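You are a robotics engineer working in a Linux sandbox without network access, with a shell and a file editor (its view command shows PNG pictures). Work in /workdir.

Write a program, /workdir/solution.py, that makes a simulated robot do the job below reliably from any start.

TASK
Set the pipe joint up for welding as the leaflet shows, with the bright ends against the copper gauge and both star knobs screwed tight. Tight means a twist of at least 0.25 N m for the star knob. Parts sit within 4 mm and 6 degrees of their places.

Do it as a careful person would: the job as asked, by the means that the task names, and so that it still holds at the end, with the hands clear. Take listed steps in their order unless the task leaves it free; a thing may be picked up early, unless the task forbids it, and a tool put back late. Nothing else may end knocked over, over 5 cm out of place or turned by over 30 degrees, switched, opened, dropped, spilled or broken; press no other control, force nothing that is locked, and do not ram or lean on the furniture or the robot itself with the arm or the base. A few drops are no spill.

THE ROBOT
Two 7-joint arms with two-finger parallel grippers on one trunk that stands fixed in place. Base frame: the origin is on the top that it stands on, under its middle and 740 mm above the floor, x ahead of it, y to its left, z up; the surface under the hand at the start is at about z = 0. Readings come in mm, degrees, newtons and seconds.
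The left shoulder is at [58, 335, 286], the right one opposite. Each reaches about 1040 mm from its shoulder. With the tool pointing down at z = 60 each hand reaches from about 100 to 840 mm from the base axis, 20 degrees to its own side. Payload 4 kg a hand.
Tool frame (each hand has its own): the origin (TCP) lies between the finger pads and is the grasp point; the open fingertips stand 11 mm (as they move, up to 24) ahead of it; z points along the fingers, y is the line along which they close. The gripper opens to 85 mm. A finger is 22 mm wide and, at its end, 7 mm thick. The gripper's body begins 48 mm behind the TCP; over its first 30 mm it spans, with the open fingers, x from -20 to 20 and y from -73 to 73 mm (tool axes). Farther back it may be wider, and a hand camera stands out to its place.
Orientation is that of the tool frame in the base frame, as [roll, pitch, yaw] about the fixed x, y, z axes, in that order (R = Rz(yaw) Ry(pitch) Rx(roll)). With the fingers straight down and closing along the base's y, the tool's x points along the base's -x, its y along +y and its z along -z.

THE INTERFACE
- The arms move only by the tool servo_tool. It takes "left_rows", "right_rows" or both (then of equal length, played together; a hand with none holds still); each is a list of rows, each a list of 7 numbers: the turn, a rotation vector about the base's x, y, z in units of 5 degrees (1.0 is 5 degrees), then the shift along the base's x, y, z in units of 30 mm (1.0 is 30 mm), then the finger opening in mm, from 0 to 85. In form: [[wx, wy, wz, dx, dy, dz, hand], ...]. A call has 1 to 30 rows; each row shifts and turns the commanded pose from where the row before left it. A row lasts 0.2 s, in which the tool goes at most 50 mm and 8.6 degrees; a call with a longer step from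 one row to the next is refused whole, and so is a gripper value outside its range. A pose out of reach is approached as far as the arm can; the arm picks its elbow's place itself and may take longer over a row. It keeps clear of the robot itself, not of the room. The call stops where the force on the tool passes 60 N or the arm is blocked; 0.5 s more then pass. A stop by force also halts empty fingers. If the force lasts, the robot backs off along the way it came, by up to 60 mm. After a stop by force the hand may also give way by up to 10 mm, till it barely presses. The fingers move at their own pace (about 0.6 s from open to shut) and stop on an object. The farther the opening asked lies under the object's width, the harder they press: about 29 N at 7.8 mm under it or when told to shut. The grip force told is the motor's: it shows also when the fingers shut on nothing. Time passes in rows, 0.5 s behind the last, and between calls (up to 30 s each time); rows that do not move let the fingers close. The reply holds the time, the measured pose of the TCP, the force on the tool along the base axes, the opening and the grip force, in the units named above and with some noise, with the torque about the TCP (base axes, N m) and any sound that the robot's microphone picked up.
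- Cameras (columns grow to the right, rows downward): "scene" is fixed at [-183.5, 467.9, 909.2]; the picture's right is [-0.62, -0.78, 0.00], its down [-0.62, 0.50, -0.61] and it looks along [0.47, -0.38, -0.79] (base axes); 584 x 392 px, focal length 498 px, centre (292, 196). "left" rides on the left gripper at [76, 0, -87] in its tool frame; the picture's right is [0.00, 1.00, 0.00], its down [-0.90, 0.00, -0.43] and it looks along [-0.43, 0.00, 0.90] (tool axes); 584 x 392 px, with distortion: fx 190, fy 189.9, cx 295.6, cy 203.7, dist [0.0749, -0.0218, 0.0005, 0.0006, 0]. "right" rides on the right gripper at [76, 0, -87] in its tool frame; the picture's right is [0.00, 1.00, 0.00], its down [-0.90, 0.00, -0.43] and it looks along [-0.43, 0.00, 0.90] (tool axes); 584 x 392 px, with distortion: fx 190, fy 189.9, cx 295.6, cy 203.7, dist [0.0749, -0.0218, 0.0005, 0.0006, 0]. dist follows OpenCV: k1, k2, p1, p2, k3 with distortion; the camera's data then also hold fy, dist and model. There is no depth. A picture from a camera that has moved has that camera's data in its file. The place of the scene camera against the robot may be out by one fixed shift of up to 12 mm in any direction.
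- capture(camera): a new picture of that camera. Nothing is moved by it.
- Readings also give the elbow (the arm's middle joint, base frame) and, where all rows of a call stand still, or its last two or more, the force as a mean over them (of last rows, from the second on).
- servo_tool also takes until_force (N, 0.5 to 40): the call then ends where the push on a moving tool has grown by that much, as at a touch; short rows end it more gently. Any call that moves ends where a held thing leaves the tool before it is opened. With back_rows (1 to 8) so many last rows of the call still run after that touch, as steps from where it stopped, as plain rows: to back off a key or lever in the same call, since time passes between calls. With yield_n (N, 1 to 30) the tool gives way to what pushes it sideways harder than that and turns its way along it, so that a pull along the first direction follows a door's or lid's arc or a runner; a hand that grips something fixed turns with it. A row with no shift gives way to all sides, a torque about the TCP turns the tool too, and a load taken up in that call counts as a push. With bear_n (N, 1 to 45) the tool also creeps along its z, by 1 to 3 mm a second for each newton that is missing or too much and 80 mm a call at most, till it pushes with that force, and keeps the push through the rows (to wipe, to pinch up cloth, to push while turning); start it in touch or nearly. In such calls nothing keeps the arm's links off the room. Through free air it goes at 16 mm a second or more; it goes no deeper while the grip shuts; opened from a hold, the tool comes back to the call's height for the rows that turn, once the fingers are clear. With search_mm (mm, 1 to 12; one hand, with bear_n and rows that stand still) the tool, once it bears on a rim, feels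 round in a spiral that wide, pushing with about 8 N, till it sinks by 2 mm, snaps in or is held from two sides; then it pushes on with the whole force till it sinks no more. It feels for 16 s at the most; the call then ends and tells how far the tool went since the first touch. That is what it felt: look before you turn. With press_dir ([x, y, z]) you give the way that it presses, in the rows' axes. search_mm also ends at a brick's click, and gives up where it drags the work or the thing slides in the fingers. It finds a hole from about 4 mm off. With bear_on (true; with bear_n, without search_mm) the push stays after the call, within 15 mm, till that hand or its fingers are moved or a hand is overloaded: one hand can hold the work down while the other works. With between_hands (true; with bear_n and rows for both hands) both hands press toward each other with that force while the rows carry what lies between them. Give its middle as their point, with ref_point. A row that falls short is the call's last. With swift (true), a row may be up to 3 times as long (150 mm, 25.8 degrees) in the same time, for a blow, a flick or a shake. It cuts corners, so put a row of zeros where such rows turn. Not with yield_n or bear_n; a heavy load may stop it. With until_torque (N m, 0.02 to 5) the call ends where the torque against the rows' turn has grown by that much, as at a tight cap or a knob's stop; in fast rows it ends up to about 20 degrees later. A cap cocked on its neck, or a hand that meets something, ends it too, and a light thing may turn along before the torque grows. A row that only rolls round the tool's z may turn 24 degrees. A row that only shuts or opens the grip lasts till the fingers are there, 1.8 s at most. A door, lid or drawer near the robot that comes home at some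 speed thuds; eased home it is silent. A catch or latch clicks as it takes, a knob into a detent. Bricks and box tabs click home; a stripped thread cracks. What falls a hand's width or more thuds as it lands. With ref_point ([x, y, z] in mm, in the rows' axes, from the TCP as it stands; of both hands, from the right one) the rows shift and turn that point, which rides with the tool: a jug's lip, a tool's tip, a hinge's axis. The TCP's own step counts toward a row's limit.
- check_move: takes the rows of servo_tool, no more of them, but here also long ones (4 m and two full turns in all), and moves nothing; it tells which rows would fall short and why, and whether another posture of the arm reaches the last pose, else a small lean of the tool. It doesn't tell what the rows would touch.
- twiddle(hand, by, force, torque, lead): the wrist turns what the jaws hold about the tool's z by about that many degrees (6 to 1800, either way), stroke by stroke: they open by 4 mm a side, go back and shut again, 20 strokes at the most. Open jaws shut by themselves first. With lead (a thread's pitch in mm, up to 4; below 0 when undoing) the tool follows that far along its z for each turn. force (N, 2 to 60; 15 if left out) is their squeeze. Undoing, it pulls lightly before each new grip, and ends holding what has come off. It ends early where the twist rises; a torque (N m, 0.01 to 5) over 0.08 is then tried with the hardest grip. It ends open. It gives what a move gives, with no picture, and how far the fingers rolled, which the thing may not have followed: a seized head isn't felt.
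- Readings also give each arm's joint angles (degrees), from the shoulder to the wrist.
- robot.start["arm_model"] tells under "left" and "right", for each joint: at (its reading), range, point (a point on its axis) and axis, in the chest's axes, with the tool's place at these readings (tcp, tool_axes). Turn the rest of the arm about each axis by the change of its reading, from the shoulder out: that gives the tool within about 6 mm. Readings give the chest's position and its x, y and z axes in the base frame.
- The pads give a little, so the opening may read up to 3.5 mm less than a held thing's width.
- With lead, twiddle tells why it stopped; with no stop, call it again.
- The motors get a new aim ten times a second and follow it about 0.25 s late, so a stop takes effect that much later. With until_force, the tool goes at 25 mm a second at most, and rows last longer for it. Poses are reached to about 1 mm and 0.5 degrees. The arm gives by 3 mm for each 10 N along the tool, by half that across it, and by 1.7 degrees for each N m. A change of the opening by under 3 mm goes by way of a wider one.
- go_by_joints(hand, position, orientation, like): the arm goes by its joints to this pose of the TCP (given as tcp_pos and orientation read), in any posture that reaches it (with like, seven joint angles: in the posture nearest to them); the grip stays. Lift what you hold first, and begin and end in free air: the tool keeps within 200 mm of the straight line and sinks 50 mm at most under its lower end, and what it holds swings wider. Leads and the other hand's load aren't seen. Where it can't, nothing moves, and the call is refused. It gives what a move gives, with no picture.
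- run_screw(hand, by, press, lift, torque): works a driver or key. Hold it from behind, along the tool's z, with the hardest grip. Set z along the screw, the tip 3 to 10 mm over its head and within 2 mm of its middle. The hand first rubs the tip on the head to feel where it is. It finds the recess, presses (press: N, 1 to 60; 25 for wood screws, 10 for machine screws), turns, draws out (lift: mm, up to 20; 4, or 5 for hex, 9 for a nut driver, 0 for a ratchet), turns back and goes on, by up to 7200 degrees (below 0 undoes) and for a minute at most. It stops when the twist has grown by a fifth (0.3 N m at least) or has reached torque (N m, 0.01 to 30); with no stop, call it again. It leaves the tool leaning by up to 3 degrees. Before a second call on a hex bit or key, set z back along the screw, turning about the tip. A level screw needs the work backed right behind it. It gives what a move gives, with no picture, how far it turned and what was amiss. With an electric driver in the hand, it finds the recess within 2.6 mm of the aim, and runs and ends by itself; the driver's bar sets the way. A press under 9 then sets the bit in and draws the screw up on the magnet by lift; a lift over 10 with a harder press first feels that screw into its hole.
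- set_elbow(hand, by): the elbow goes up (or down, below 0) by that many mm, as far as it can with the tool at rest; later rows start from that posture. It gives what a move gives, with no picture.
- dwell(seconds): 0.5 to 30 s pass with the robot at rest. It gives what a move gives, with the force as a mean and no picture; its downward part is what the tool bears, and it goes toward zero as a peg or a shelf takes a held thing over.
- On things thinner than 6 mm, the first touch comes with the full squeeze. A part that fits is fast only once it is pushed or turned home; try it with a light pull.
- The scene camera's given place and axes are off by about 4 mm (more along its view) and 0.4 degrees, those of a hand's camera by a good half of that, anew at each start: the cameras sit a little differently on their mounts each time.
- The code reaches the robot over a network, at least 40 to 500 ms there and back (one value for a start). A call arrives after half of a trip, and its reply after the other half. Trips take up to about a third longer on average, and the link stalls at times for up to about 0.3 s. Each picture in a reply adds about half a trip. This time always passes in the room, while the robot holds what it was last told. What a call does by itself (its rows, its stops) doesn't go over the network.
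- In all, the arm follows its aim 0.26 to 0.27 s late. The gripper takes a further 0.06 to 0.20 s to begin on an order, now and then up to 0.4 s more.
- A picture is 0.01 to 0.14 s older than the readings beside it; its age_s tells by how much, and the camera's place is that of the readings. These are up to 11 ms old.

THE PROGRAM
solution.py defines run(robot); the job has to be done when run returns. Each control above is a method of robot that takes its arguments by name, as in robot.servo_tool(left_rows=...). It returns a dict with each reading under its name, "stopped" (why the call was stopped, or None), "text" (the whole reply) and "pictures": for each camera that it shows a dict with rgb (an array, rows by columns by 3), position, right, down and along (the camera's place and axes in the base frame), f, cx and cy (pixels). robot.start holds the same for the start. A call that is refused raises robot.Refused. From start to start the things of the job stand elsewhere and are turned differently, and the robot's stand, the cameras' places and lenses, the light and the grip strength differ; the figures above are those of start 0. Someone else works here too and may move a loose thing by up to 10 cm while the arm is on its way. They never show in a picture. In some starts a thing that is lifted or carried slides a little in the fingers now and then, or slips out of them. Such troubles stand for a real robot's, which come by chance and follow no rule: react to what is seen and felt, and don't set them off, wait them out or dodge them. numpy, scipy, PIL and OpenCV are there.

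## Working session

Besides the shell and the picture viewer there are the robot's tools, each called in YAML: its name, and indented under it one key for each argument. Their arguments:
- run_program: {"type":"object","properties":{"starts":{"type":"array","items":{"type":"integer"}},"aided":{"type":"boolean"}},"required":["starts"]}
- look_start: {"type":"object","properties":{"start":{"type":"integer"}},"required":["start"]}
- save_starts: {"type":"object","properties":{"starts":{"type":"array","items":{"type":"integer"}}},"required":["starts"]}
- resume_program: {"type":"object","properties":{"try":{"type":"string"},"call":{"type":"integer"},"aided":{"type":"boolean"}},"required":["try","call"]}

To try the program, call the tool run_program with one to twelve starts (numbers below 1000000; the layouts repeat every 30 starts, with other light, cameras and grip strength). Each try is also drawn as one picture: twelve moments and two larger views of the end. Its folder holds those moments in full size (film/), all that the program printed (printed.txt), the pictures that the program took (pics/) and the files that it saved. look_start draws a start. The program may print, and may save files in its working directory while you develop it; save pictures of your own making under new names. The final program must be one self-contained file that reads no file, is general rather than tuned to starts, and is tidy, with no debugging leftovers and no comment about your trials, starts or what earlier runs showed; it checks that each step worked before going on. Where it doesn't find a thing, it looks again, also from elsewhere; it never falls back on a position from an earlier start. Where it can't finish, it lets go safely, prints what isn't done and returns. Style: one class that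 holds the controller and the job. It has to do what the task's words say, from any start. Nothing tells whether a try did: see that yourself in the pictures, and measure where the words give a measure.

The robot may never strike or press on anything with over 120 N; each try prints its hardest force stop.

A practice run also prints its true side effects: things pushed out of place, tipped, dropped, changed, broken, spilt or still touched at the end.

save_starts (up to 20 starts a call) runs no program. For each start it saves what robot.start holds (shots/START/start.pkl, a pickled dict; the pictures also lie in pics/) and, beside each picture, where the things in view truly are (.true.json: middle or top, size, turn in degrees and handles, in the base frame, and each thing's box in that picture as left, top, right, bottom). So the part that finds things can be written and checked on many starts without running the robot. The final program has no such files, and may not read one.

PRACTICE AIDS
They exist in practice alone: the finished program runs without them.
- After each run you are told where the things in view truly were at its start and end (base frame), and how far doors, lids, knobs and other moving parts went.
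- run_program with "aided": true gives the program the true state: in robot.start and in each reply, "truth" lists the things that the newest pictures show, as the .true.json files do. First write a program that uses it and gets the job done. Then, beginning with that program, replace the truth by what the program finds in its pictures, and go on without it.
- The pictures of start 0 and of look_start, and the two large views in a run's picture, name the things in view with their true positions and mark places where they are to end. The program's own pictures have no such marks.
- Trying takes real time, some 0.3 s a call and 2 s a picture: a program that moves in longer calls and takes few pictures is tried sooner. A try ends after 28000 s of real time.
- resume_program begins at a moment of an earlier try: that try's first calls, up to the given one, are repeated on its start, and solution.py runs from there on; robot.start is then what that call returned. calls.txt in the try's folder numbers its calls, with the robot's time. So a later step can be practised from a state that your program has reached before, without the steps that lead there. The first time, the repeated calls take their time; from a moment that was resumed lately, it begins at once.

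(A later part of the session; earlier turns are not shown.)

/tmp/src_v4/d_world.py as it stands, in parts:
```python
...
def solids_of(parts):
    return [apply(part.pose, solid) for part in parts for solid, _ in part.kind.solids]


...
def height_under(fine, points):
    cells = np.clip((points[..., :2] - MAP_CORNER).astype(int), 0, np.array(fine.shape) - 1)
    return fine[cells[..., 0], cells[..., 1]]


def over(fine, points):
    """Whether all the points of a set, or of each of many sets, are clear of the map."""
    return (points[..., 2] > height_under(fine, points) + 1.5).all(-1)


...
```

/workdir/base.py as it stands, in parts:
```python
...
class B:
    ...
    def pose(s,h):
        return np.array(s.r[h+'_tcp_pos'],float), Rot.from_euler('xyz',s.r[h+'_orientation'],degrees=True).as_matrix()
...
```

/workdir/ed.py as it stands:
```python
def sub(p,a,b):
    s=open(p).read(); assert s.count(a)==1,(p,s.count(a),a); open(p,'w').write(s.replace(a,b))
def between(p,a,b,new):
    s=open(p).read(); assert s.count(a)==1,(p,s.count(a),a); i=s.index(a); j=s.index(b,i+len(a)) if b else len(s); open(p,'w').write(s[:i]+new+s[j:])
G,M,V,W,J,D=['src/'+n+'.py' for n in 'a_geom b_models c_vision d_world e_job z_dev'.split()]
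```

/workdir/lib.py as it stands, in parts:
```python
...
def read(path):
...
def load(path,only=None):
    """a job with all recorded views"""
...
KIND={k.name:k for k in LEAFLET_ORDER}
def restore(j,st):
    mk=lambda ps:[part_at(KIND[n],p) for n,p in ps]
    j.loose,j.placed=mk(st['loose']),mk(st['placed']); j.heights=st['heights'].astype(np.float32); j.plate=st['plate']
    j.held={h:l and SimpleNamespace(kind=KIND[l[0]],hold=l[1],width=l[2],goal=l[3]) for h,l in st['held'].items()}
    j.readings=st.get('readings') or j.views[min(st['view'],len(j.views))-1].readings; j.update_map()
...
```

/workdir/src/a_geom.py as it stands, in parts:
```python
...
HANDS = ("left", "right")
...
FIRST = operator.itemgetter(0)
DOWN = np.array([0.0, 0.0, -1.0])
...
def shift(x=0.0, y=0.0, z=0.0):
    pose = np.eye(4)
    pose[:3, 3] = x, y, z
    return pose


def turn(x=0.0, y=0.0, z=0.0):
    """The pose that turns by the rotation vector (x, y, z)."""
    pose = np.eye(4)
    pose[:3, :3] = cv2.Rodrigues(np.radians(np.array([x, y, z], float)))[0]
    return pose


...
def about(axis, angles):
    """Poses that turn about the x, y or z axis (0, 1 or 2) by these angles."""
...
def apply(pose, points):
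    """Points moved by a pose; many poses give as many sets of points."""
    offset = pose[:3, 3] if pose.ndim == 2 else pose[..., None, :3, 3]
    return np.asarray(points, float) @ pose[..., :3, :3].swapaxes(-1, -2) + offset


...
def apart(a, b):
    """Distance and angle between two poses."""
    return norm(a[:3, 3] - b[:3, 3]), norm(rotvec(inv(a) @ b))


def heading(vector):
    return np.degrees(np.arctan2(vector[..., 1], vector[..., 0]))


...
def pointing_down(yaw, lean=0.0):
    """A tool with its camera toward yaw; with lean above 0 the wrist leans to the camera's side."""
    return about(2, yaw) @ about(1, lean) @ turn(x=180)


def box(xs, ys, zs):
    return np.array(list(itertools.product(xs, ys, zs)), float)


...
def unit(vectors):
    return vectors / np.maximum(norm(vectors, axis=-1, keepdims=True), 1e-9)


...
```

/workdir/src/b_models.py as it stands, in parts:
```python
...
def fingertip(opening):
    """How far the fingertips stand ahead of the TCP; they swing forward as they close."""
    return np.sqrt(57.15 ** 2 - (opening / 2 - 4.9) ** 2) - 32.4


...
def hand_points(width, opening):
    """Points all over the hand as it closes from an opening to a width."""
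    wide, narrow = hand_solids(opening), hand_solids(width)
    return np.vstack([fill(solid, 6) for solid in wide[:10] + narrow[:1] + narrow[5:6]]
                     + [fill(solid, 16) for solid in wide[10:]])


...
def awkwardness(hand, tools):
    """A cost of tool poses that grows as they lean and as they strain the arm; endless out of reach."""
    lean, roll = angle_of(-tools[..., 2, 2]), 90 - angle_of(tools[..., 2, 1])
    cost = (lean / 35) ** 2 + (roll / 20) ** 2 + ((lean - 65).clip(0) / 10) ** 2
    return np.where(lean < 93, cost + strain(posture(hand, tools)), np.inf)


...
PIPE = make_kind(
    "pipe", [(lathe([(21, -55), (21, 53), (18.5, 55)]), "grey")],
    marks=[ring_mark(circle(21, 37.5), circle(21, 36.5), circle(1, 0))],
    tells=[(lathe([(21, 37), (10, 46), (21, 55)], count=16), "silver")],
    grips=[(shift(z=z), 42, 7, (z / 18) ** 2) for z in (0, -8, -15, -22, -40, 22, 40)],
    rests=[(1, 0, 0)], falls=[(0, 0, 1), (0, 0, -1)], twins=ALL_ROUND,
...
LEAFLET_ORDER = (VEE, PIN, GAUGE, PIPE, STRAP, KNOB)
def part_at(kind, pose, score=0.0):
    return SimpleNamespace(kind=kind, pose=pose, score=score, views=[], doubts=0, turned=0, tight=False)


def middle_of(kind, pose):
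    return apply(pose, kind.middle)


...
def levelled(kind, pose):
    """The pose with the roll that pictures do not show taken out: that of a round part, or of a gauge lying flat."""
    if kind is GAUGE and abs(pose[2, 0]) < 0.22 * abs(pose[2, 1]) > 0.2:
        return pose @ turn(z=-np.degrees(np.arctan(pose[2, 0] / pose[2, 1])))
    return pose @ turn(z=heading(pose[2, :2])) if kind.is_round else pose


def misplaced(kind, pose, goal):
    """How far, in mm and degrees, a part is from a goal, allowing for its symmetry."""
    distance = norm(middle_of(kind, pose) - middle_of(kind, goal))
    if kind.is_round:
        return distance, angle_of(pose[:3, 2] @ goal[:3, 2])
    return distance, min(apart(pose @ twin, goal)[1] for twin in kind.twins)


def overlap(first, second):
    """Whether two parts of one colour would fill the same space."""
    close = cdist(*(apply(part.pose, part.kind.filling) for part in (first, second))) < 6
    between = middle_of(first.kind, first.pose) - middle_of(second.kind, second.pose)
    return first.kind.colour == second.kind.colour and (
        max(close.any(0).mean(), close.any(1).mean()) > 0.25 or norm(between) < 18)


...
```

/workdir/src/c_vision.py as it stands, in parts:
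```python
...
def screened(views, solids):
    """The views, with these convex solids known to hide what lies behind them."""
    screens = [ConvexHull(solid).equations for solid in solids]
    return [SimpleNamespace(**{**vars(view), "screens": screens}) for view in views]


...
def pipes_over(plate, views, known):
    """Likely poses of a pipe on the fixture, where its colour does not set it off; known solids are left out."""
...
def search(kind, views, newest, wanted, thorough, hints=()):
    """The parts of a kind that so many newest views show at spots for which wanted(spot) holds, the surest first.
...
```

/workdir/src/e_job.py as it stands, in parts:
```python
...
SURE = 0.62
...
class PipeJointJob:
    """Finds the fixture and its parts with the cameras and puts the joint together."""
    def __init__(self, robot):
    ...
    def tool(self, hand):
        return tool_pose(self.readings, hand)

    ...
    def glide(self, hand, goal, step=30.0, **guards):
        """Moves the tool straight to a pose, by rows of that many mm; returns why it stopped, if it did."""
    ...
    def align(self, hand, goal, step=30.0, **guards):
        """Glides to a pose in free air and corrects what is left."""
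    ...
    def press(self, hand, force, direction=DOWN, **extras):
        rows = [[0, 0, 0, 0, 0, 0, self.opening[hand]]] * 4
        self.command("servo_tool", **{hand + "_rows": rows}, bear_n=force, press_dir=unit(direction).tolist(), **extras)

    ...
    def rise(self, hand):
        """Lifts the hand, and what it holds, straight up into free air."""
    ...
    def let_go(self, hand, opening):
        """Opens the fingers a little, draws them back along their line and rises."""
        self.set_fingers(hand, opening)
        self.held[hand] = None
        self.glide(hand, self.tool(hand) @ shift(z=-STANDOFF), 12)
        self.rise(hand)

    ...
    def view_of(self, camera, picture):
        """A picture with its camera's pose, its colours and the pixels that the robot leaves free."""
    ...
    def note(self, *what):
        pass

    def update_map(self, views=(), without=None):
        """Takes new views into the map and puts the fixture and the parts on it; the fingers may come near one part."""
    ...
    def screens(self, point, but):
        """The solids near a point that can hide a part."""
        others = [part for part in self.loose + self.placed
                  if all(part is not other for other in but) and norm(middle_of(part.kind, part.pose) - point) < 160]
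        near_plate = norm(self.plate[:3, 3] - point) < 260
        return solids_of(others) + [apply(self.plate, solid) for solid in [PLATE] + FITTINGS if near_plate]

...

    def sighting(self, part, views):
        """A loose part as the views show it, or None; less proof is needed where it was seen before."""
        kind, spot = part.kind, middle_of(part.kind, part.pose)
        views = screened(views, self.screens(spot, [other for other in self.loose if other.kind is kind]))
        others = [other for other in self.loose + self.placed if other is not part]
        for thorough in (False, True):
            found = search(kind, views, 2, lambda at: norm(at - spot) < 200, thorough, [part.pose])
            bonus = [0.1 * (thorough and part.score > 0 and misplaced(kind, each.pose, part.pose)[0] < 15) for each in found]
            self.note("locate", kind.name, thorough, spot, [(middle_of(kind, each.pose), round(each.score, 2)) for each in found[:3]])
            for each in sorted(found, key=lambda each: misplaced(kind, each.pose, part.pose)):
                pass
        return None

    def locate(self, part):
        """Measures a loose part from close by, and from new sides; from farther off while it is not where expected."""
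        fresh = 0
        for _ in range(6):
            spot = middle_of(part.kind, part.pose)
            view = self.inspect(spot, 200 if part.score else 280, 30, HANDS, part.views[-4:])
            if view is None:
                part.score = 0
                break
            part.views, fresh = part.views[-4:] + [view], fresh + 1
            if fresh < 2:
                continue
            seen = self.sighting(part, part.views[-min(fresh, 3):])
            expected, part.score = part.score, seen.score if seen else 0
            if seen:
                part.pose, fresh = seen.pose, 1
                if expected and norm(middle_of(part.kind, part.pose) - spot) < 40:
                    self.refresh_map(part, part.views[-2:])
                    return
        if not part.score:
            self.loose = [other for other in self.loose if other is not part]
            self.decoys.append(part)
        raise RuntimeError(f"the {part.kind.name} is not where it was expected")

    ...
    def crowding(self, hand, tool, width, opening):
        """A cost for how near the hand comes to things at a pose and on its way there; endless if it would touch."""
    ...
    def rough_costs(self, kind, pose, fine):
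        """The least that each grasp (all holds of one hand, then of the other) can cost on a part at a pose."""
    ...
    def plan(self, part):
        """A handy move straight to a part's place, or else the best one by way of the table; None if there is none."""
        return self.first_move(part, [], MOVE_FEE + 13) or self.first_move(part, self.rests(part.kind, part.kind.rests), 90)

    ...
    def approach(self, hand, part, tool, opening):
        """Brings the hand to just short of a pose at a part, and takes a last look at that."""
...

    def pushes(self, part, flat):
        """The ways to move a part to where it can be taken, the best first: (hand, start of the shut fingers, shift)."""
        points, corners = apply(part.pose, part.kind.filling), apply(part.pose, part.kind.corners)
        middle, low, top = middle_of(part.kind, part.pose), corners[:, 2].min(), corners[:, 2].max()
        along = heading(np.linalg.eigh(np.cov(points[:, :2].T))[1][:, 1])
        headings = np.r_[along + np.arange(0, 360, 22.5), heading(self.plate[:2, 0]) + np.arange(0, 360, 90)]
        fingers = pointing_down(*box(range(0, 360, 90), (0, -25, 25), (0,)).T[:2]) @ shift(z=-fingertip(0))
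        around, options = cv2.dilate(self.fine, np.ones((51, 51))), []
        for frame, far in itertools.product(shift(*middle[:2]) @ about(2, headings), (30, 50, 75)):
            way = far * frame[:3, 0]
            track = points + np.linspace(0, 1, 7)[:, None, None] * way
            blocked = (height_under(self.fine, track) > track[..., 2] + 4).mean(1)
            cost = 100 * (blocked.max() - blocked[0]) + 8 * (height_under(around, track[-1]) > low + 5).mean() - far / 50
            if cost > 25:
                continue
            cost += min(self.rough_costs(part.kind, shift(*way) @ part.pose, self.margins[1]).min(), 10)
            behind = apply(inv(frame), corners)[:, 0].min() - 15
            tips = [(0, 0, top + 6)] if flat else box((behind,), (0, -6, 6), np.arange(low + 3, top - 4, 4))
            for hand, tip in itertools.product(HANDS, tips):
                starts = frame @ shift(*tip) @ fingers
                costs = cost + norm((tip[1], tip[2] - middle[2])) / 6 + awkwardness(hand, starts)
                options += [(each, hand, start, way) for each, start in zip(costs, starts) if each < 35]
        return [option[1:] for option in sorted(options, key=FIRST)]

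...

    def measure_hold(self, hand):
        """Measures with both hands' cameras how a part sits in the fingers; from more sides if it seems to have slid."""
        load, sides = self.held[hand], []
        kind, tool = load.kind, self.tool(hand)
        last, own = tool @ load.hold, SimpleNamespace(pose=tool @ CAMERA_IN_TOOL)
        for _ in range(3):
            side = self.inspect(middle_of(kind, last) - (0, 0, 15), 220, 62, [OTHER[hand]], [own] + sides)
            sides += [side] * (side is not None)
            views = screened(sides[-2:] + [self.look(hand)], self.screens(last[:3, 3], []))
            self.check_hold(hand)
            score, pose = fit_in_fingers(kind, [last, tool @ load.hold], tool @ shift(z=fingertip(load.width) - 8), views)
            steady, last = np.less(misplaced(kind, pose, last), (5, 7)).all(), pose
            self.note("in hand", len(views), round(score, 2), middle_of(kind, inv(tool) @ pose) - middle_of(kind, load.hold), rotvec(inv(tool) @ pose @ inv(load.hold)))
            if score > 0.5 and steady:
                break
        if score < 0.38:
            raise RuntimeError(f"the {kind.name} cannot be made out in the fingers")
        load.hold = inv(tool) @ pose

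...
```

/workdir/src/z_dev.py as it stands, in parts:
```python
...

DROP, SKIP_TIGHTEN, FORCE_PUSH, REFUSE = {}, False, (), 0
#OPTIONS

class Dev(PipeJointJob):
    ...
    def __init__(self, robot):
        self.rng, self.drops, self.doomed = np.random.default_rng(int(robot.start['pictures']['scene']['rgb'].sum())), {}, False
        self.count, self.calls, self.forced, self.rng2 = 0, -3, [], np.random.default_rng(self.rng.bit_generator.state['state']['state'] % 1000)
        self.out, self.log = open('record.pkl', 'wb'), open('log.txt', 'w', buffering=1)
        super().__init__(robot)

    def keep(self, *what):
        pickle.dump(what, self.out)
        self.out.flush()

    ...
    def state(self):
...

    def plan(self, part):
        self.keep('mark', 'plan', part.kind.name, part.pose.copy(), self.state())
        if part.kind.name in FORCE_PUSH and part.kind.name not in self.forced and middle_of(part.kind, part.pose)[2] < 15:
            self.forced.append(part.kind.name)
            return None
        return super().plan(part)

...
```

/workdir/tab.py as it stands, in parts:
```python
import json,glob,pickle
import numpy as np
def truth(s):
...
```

```bash
cd /workdir && python3 - <<'E'
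from ed import *
between(J,'    def sighting(self, part, views):','    def locate(self, part):','''    def sighting(self, part, views):
        """A loose part as the views show it, or None; less proof will do where it was seen before, or grey on grey."""
        kind, spot = part.kind, middle_of(part.kind, part.pose)
        views = screened(views, self.screens(spot, [other for other in self.loose if other.kind is kind]))
        others = [other for other in self.loose + self.placed if other is not part]
        for thorough in (False, True):
            hints = [part.pose]
            if thorough and kind is PIPE and norm(spot - self.plate[:3, 3]) < 300:
                hints += pipes_over(self.plate, views, solids_of(other for other in others if other.kind is kind))
            found = search(kind, views, 2, lambda at: norm(at - spot) < 200, thorough, hints)
            self.note("locate", kind.name, thorough, spot, [(middle_of(kind, each.pose), round(each.score, 2)) for each in found[:3]])
            for each in sorted(found, key=lambda each: misplaced(kind, each.pose, part.pose)):
                known = part.score > 0 and misplaced(kind, each.pose, part.pose)[0] < 15
                faint = kind.colour == "grey" and apart(each.pose, self.plate)[0] < 160
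                least = min(self.sure, SURE - 0.12 * (thorough and (known or faint)))
                if each.score > least and not any(overlap(each, other) for other in others):
                    return each
        return None

''')
between(J,'    def pushes(self, part, flat):','    def measure_hold(self, hand):','''    def ways_out(self, part):
        """The level shifts that are open to a part, first those after which it can be gripped and has most room."""
        points, ways = apply(part.pose, part.kind.filling), []
        along = heading(np.linalg.eigh(np.cov(points[:, :2].T))[1][:, 1])
        headings = np.r_[along + np.arange(0, 360, 22.5), heading(self.plate[:2, 0]) + np.arange(0, 360, 90)]
        clutter = cv2.blur((self.fine - points[:, 2].min()).clip(0, 60), (121, 121))
        for direction, far in itertools.product(about(2, headings)[:, :3, 0], (30, 50, 75, 110, 150)):
            track = points + np.linspace(0, far, 11)[:, None, None] * direction
            blocked = (height_under(self.fine, track) > track[..., 2] + 4).mean(1)
            cost = 100 * (blocked.max() - blocked[0]) + height_under(clutter, track[-1]).mean() / 2 + far / 50
            if blocked.max() < blocked[0] + 0.2:
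                grips = self.rough_costs(part.kind, shift(*far * direction) @ part.pose, self.margins[1])
                ways.append((cost + min(grips.min(), 10), far * direction))
        return [way for _, way in sorted(ways, key=FIRST)]

    def stroke(self, part, way, flat):
        """The hand, and the pose of its shut fingers, from which it can shift a part that way; None if none can."""
        frame = shift(*middle_of(part.kind, part.pose)) @ turn(z=heading(way))
        corners = apply(inv(frame) @ part.pose, part.kind.corners)
        (back, _, low), (_, _, top) = corners.min(0), corners.max(0)
        tips = box((0, -0.5 * back), (0,), (top + 6,)) if flat else box((back - 15,), (0, -6, 6), np.arange(low + 3, top - 4, 4))
        fingers = pointing_down(*box(range(0, 360, 90), (0, -10, 10, -25, 25, -45, 45), (0,)).T[:2]) @ shift(z=-fingertip(0))
        options = []
        for hand, tip in itertools.product(HANDS, tips):
            starts = frame @ shift(*tip) @ fingers
            options += [(cost + norm(tip[1:]) / 6, hand, start) for cost, start in zip(awkwardness(hand, starts), starts) if cost < 15]
        for _, hand, start in sorted(options, key=FIRST):
            track = [shift(*share * way) @ start for share in np.linspace(0, 1, int(norm(way) / 15) + 1)]
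            if over(self.margins[0], apply(np.array(track), hand_points(0, 0)[::5])).all() and all(
                    self.crowding(hand, tool, 0, 0) < 7 for tool in track):
                return hand, start, way
        return None

    def push_clear(self, part):
        """Pushes a part that no hand can take to where one can, or at least to freer ground; a flat one is dragged."""
        flat = np.ptp(apply(part.pose, part.kind.corners)[:, 2]) < 15
        strokes = list(itertools.islice(filter(None, (self.stroke(part, way, flat) for way in self.ways_out(part))), 12))
        if not strokes:
            self.loose.sort(key=lambda other: other is part)
            raise RuntimeError(f"no hand can take the {part.kind.name}")
        hand, start, way = next((each for each in strokes if self.plan(part_at(part.kind, shift(*each[2]) @ part.pose))), strokes[0])
        self.note("push", part.kind.name, hand, start[:3, 3], start[:3, 2], way, len(strokes))
        self.approach(hand, part, start, 0)
        self.align(hand, start, 5, until_force=4)
        if flat:
            self.press(hand, 12)
        guards = {"bear_n": 12, "press_dir": DOWN.tolist()} if flat else {}
        self.glide(hand, shift(*way + 8 * unit(way) * (not flat)) @ self.tool(hand), 3, until_force=20, **guards)
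        self.note("pushed", (self.tool(hand) - start)[:3, 3], self.readings[hand + "_ft_force"], self.readings["stopped"])
        part.pose = shift(*way) @ part.pose
        self.update_map()
        self.let_go(hand, 0)

''')
sub(D,"DROP, SKIP_TIGHTEN, FORCE_PUSH, REFUSE = {}, False, (), 0","DROP, SKIP_TIGHTEN, FORCE_PUSH, REFUSE, RESUME, UNTIL = {}, False, (), 0, None, 99")
sub(D,"    def keep(self, *what):",'''    def resume(self):
        f, items = open(f'/workdir/runs/{RESUME}/record.pkl', 'rb'), []
        while True:
            try: items.append(pickle.load(f))
            except Exception: break
        st = next(i[4] for i in items if i[0] == 'mark' and i[1] in ('locate', 'hunt') and i[4]['readings']['time_s'] > self.readings['time_s'] - 1)
        kinds = {k.name: k for k in LEAFLET_ORDER}
        self.loose, self.placed = [[part_at(kinds[n], p, 1) for n, p in st[q]] for q in ('loose', 'placed')]
        self.loose[0].score = 0
        self.plate, self.mounts, self.heights, self.has_bearings = st['plate'], st['mounts'], st['heights'].astype(np.float32), True
        for i in [i for i in items if i[0] == 'view'][:20]: PipeJointJob.view_of(self, i[1], i[2])
        self.opening = {h: 0.0 if self.readings[h + '_opening'] < 2 else float(min(85, self.readings[h + '_opening'])) for h in HANDS}
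        self.until = len(self.placed) + UNTIL
        self.update_map()
        for h in HANDS: self.rise(h)

    def open_steps(self):
        return [] if len(self.placed) >= getattr(self, 'until', 99) else super().open_steps()

    def keep(self, *what):''')
sub(D,"        self.rng, self.drops, self.doomed = np.random.default_rng(int(robot.start['pictures']['scene']['rgb'].sum())), {}, False","        self.rng, self.drops, self.doomed = np.random.default_rng(0 if RESUME else SEED + int(robot.start['pictures']['scene']['rgb'].sum())), {}, False\n        robot.start.setdefault('pictures', {})")
sub(D,"        super().__init__(robot)\n","        super().__init__(robot)\n        if RESUME: self.resume()\n")
sub(D,"#OPTIONS","SEED = 0\n#OPTIONS")
sub(D,"        self.keep('mark', 'plan', part.kind.name, part.pose.copy(), self.state())","        if part.views: self.keep('mark', 'plan', part.kind.name, part.pose.copy(), self.state())")
E
cat > t36.py <<'E'
# replay plan + push for every plan mark of a kind after view n
from lib import *
import sys
for a in sys.argv[1:]:
    p,k,n0=a.split(':'); path='runs/'+p.replace('/','_start')
    R=read(path); j=load(path,only=())
    for m in [m for m in R['marks'] if m[0]=='plan' and k in m[1] and m[3]['view']>=int(n0)][:12]:
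        kind=KIND[m[1]]; j.note=lambda *a:None
        restore(j,m[3]); j.held=dict.fromkeys(HANDS); part=[p for p in j.loose if np.allclose(p.pose,m[2])][0]; j.update_map(without=part); part.pose=levelled(kind,part.pose)
        c=apply(inv(j.plate),middle_of(kind,part.pose)); t=time.time()
        if j.plan(part): print(p,m[3]['view'],c.round(),'plan'); continue
        j.note=lambda *a:a[0]=='push' and print('   ',*[str(x).replace('array','') for x in a],end=' ') or a[0]=='plan' and print('+',end='')
        j.travel=lambda *a:1/0
        print(p,m[3]['view'],c.round(),end=' ')
        try: j.push_clear(part)
        except Exception as e: print(repr(e)[:20],round(time.time()-t,1))
E
python3 t36.py 018/27:strap:89 018/25:gauge:53 | sed 's/  */ /g'
```

```text
018/27 90 [ 161. -221. -24.] + push clamp strap right [ 519.31 -348.15 42.51] [-0. -0. -1.] [ 31.63 -105.35 0. ] 12 ZeroDivisionError('d 0.6
018/27 93 [ 152. -217. -24.] + push clamp strap right [ 512.24 -343.22 42.26] [-0. -0. -1.] [ 40.48 -102.28 0. ] 12 ZeroDivisionError('d 0.5
018/27 96 [ 155. -253. -24.] + push clamp strap right [ 504.33 -353.23 43.01] [-0. -0. -1.] [ 54.54 -51.48 0. ] 12 ZeroDivisionError('d 0.6
018/27 99 [ 153. -219. -24.] + push clamp strap right [ 513.35 -344.6 42.37] [ 0. 0. -1.] [ 42. -101.66 0. ] 12 ZeroDivisionError('d 0.5
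018/27 102 [ 145. -209. -25.] + push clamp strap right [ 507.23 -339.17 41.42] [-0.07 0.16 -0.98] [ 42.89 -101.29 0. ] 12 ZeroDivisionError('d 0.5
018/27 105 [ 135. -194. -24.] + push clamp strap right [ 498.39 -323.46 42.42] [-0.07 0.16 -0.98] [ 62.49 -136.36 0. ] 12 ZeroDivisionError('d 0.5
018/27 108 [ 134. -164. -24.] + push clamp strap right [ 492.09 -291.24 42.19] [ 0.16 0.07 -0.98] [ 63.76 -135.77 0. ] 12 ZeroDivisionError('d 0.5
018/27 111 [ 132. -133. -24.] push clamp strap right [ 484.56 -271.09 40.15] [-0.03 0.42 -0.91] [ 7.5 -109.74 0. ] 12 ZeroDivisionError('d 2.9
018/27 114 [ 132. -104. -25.] push clamp strap left [ 481.43 -204.25 42.37] [-0. 0. -1.] [-2.06 29.93 0. ] 12 ZeroDivisionError('d 2.8
018/27 116 [ 132. -104. -25.] RuntimeError('no han 0.7
018/27 118 [ 132. -105. -24.] push clamp strap right [ 481.51 -237.17 42.32] [-0. 0.17 -0.98] [ 0.08 -50. 0. ] 12 ZeroDivisionError('d 2.9
018/27 121 [135. -75. -27.] push clamp strap left [ 479.7 -203.1 40.11] [ 0.17 -0. -0.98] [ -0.38 -30. 0. ] 6 ZeroDivisionError('d 1.9
018/25 54 [66. 3. 12.] push gauge left [420.58 25.98 74.53] [-0. -0. -1.] [-27.69 -11.54 0. ] 12 ZeroDivisionError('d 9.0
018/25 59 [ 84. -14. 1.] plan
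018/25 62 [ 91. -21. 5.] plan
018/25 65 [ 87. -17. 1.] + push gauge left [389.97 -14.14 64. ] [-0.12 -0.13 -0.98] [ 21.81 -20.6 0. ] 12 ZeroDivisionError('d 1.7
018/25 68 [140. -20. -27.] push gauge left [449.42 -84.03 27.53] [-0. 0. -1.] [-3.76 74.91 0. ] 3 ZeroDivisionError('d 3.3
018/25 72 [139. -12. -30.] push gauge left [434.47 -12.41 34.44] [ 0.17 0. -0.98] [-0. 30. 0.] 4 ZeroDivisionError('d 2.6
018/25 75 [142. 16. -30.] + push gauge right [443.72 40.16 34.53] [ 0. 0. -1.] [ 7.18 109.77 0. ] 9 ZeroDivisionError('d 1.6
018/25 78 [140. -11. -29.] push gauge left [435.94 -11.23 35.25] [ 0.17 0. -0.98] [-0. 30. 0.] 8 ZeroDivisionError('d 4.0
018/25 81 [141. 16. -28.] push gauge right [436.86 16.5 36.04] [ 0.17 -0.01 -0.98] [ -2.09 -29.93 0. ] 8 ZeroDivisionError('d 4.5
018/25 84 [140. -7. -29.] push gauge left [440.24 -6.85 35.14] [-0. 0. -1.] [-0. 30. 0.] 3 ZeroDivisionError('d 2.2
018/25 87 [151. 18. -30.] + push gauge right [451.25 42.56 34.06] [-0. 0. -1.] [ -0.01 110. 0. ] 12 ZeroDivisionError('d 1.5
018/25 90 [152. 89. -30.] plan
```

```bash
cd /workdir && ls && wc -l src/*.py && cat build.py && cat src/z_dev.py
```

```text
base.py
build.py
c4.pkl
cam.py
e1.py
e2.py
e3.py
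ed.py
kin.py
lg
lib.py
mont.py
old_aided.py
pics
runs
shots
solution.py
src
start0
t1.py
t10.py
t11.py
t12.py
t13.py
t14.py
t15.py
t16.py
t17.py
t18.py
t19.py
t2.py
t20.py
t21.py
t22.py
t23.py
t24.py
t25.py
t26.py
t27.py
t28.py
t29.py
t3.py
t30.py
t31.py
t32.py
t33.py
t34.py
t35.py
t36.py
t4.py
t5.py
t6.py
t7.py
t8.py
t9.py
tab.py
v
x1.py
xb.sh
zoom.py
   169 src/a_geom.py
   270 src/b_models.py
   365 src/c_vision.py
    81 src/d_world.py
   857 src/e_job.py
   138 src/z_dev.py
  1880 total
import sys,glob
fs=[f for f in sorted(glob.glob('src/*.py')) if 'dev' in sys.argv or 'z_dev' not in f]
s=''.join(open(f).read() for f in fs)
if len(sys.argv)>2: s=s.replace('#OPTIONS',sys.argv[2])
open('solution.py','w').write(s)


import pickle, time, traceback
np.set_printoptions(suppress=True, precision=1, linewidth=200)


DROP, SKIP_TIGHTEN, FORCE_PUSH, REFUSE, RESUME, UNTIL = {}, False, (), 0, None, 99
SEED = 0
#OPTIONS


class Dev(PipeJointJob):
    def pick_up(self, part, move):
        super().pick_up(part, move)
        n = self.drops.get(part.kind.name, 0)
        self.doomed = self.rng.random() < DROP.get(part.kind.name, 0) and n < 1 + (part.kind is not GAUGE) and sum(self.drops.values()) < 5
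        self.drops[part.kind.name] = n + self.doomed

    def follow(self, hand, path):
        if not (self.doomed and self.held[hand]):
            return super().follow(hand, path)
        self.doomed = False
        at = self.rng.random() * (len(path) - 1)
        k = int(at)
        super().follow(hand, list(path[:k + 1]) + [path[k] + (at - k) * (path[k + 1] - path[k])])
        self.note('INJECT', self.held[hand].kind.name, apply(inv(self.plate), self.tool(hand)[:3, 3]), self.tool(hand)[:3, 3])
        self.set_fingers(hand, self.held[hand].width + 8)
        self.set_fingers(hand, 0)
        raise RuntimeError('injected drop')

    def tighten(self, knob):
        if SKIP_TIGHTEN:
            knob.tight = True
        else:
            super().tighten(knob)

    def __init__(self, robot):
        self.rng, self.drops, self.doomed = np.random.default_rng(0 if RESUME else SEED + int(robot.start['pictures']['scene']['rgb'].sum())), {}, False
        robot.start.setdefault('pictures', {})
        self.count, self.calls, self.forced, self.rng2 = 0, -3, [], np.random.default_rng(self.rng.bit_generator.state['state']['state'] % 1000)
        self.out, self.log = open('record.pkl', 'wb'), open('log.txt', 'w', buffering=1)
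        super().__init__(robot)
        if RESUME: self.resume()

    def resume(self):
        f, items = open(f'/workdir/runs/{RESUME}/record.pkl', 'rb'), []
        while True:
            try: items.append(pickle.load(f))
            except Exception: break
        st = next(i[4] for i in items if i[0] == 'mark' and i[1] in ('locate', 'hunt') and i[4]['readings']['time_s'] > self.readings['time_s'] - 1)
        kinds = {k.name: k for k in LEAFLET_ORDER}
        self.loose, self.placed = [[part_at(kinds[n], p, 1) for n, p in st[q]] for q in ('loose', 'placed')]
        self.loose[0].score = 0
        self.plate, self.mounts, self.heights, self.has_bearings = st['plate'], st['mounts'], st['heights'].astype(np.float32), True
        for i in [i for i in items if i[0] == 'view'][:20]: PipeJointJob.view_of(self, i[1], i[2])
        self.opening = {h: 0.0 if self.readings[h + '_opening'] < 2 else float(min(85, self.readings[h + '_opening'])) for h in HANDS}
        self.until = len(self.placed) + UNTIL
        self.update_map()
        for h in HANDS: self.rise(h)

    def open_steps(self):
        return [] if len(self.placed) >= getattr(self, 'until', 99) else super().open_steps()

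    def keep(self, *what):
        pickle.dump(what, self.out)
        self.out.flush()

    def note(self, *what):
        self.log.write(' '.join([f"[{self.readings['time_s']:.0f} v{self.count} c{self.calls}]"] + [str(w).replace('np.float64', '').replace('array', '') for w in what]) + '\n')
        if what[0] == 'TROUBLE' and not isinstance(what[1], (RuntimeError, self.robot.Refused)): self.log.write(traceback.format_exc())
        if what[0] in ('TROUBLE', 'calibrated'): self.keep('mark', what[0], None, None, self.state())

    def view_of(self, camera, picture):
        view = super().view_of(camera, picture)
        self.calls += 1
        view.index = self.count
        self.count += 1
        self.keep('view', camera, dict(picture), {k: v for k, v in self.readings.items() if k != 'pictures'})
        return view

    def state(self):
        parts = lambda ps: [(p.kind.name, p.pose.copy()) for p in ps]
        return dict(view=self.count, loose=parts(self.loose), placed=parts(self.placed), heights=self.heights.astype(np.int16), plate=self.plate, mounts=dict(self.mounts),
                    held={h: l and (l.kind.name, l.hold.copy(), l.width, l.goal) for h, l in self.held.items()}, readings={k: v for k, v in self.readings.items() if k != 'pictures'})

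    def plan(self, part):
        if part.views: self.keep('mark', 'plan', part.kind.name, part.pose.copy(), self.state())
        if part.kind.name in FORCE_PUSH and part.kind.name not in self.forced and middle_of(part.kind, part.pose)[2] < 15:
            self.forced.append(part.kind.name)
            return None
        return super().plan(part)

    def hunt(self, kinds, views):
        self.keep('mark', 'hunt', [k.name for k in kinds], None, self.state())
        found = super().hunt(kinds, views)
        self.note('hunted', found)
        self.misses = getattr(self, 'misses', 0) + (not found)
        if DROP and self.misses >= 3: raise SystemError
        return found

    def attempt(self, action, *arguments):
        if DROP and getattr(self, 'misses', 0) >= 3: return False
        return super().attempt(action, *arguments)

    def locate(self, part):
        self.keep('mark', 'locate', part.kind.name, part.pose.copy(), self.state())
        return super().locate(part)

    def measure_hold(self, hand):
        self.keep('mark', 'hold', hand, None, self.state())
        return super().measure_hold(hand)

    def sits_right(self, part, views):
        self.keep('mark', 'verify', [v.index for v in views], None, self.state())
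        return super().sits_right(part, views)

    def command(self, control, **a):
        if control == 'go_by_joints' and self.rng2.random() < REFUSE: raise self.robot.Refused('injected')
        self.calls += 1
        stopped = super().command(control, **a)
        for line in self.readings['text'].split('\n'):
            if not line.startswith(('time_s', 'left', 'right', 'chest', 'stopped', 'fingers rolled', 'strokes')): self.note('EXTRA', control, line)
        if stopped and not (a.get('until_force') or a.get('bear_n') or control == 'twiddle'): self.note('STOP', control, stopped)
        if control == 'go_by_joints':
            off = np.abs(self.joints(a['hand']) - a['like']).max()
            if off > 15: self.note('posture off', a['hand'], np.array(a['like']), self.joints(a['hand']))
        return stopped


def run(robot):
    t0 = time.process_time()
    job = Dev(robot)
    try:
        job.run()
    except Exception:
        print(traceback.format_exc())
    job.note('end; cpu', round(time.process_time() - t0))
    job.keep('mark', 'end', None, None, job.state())
```

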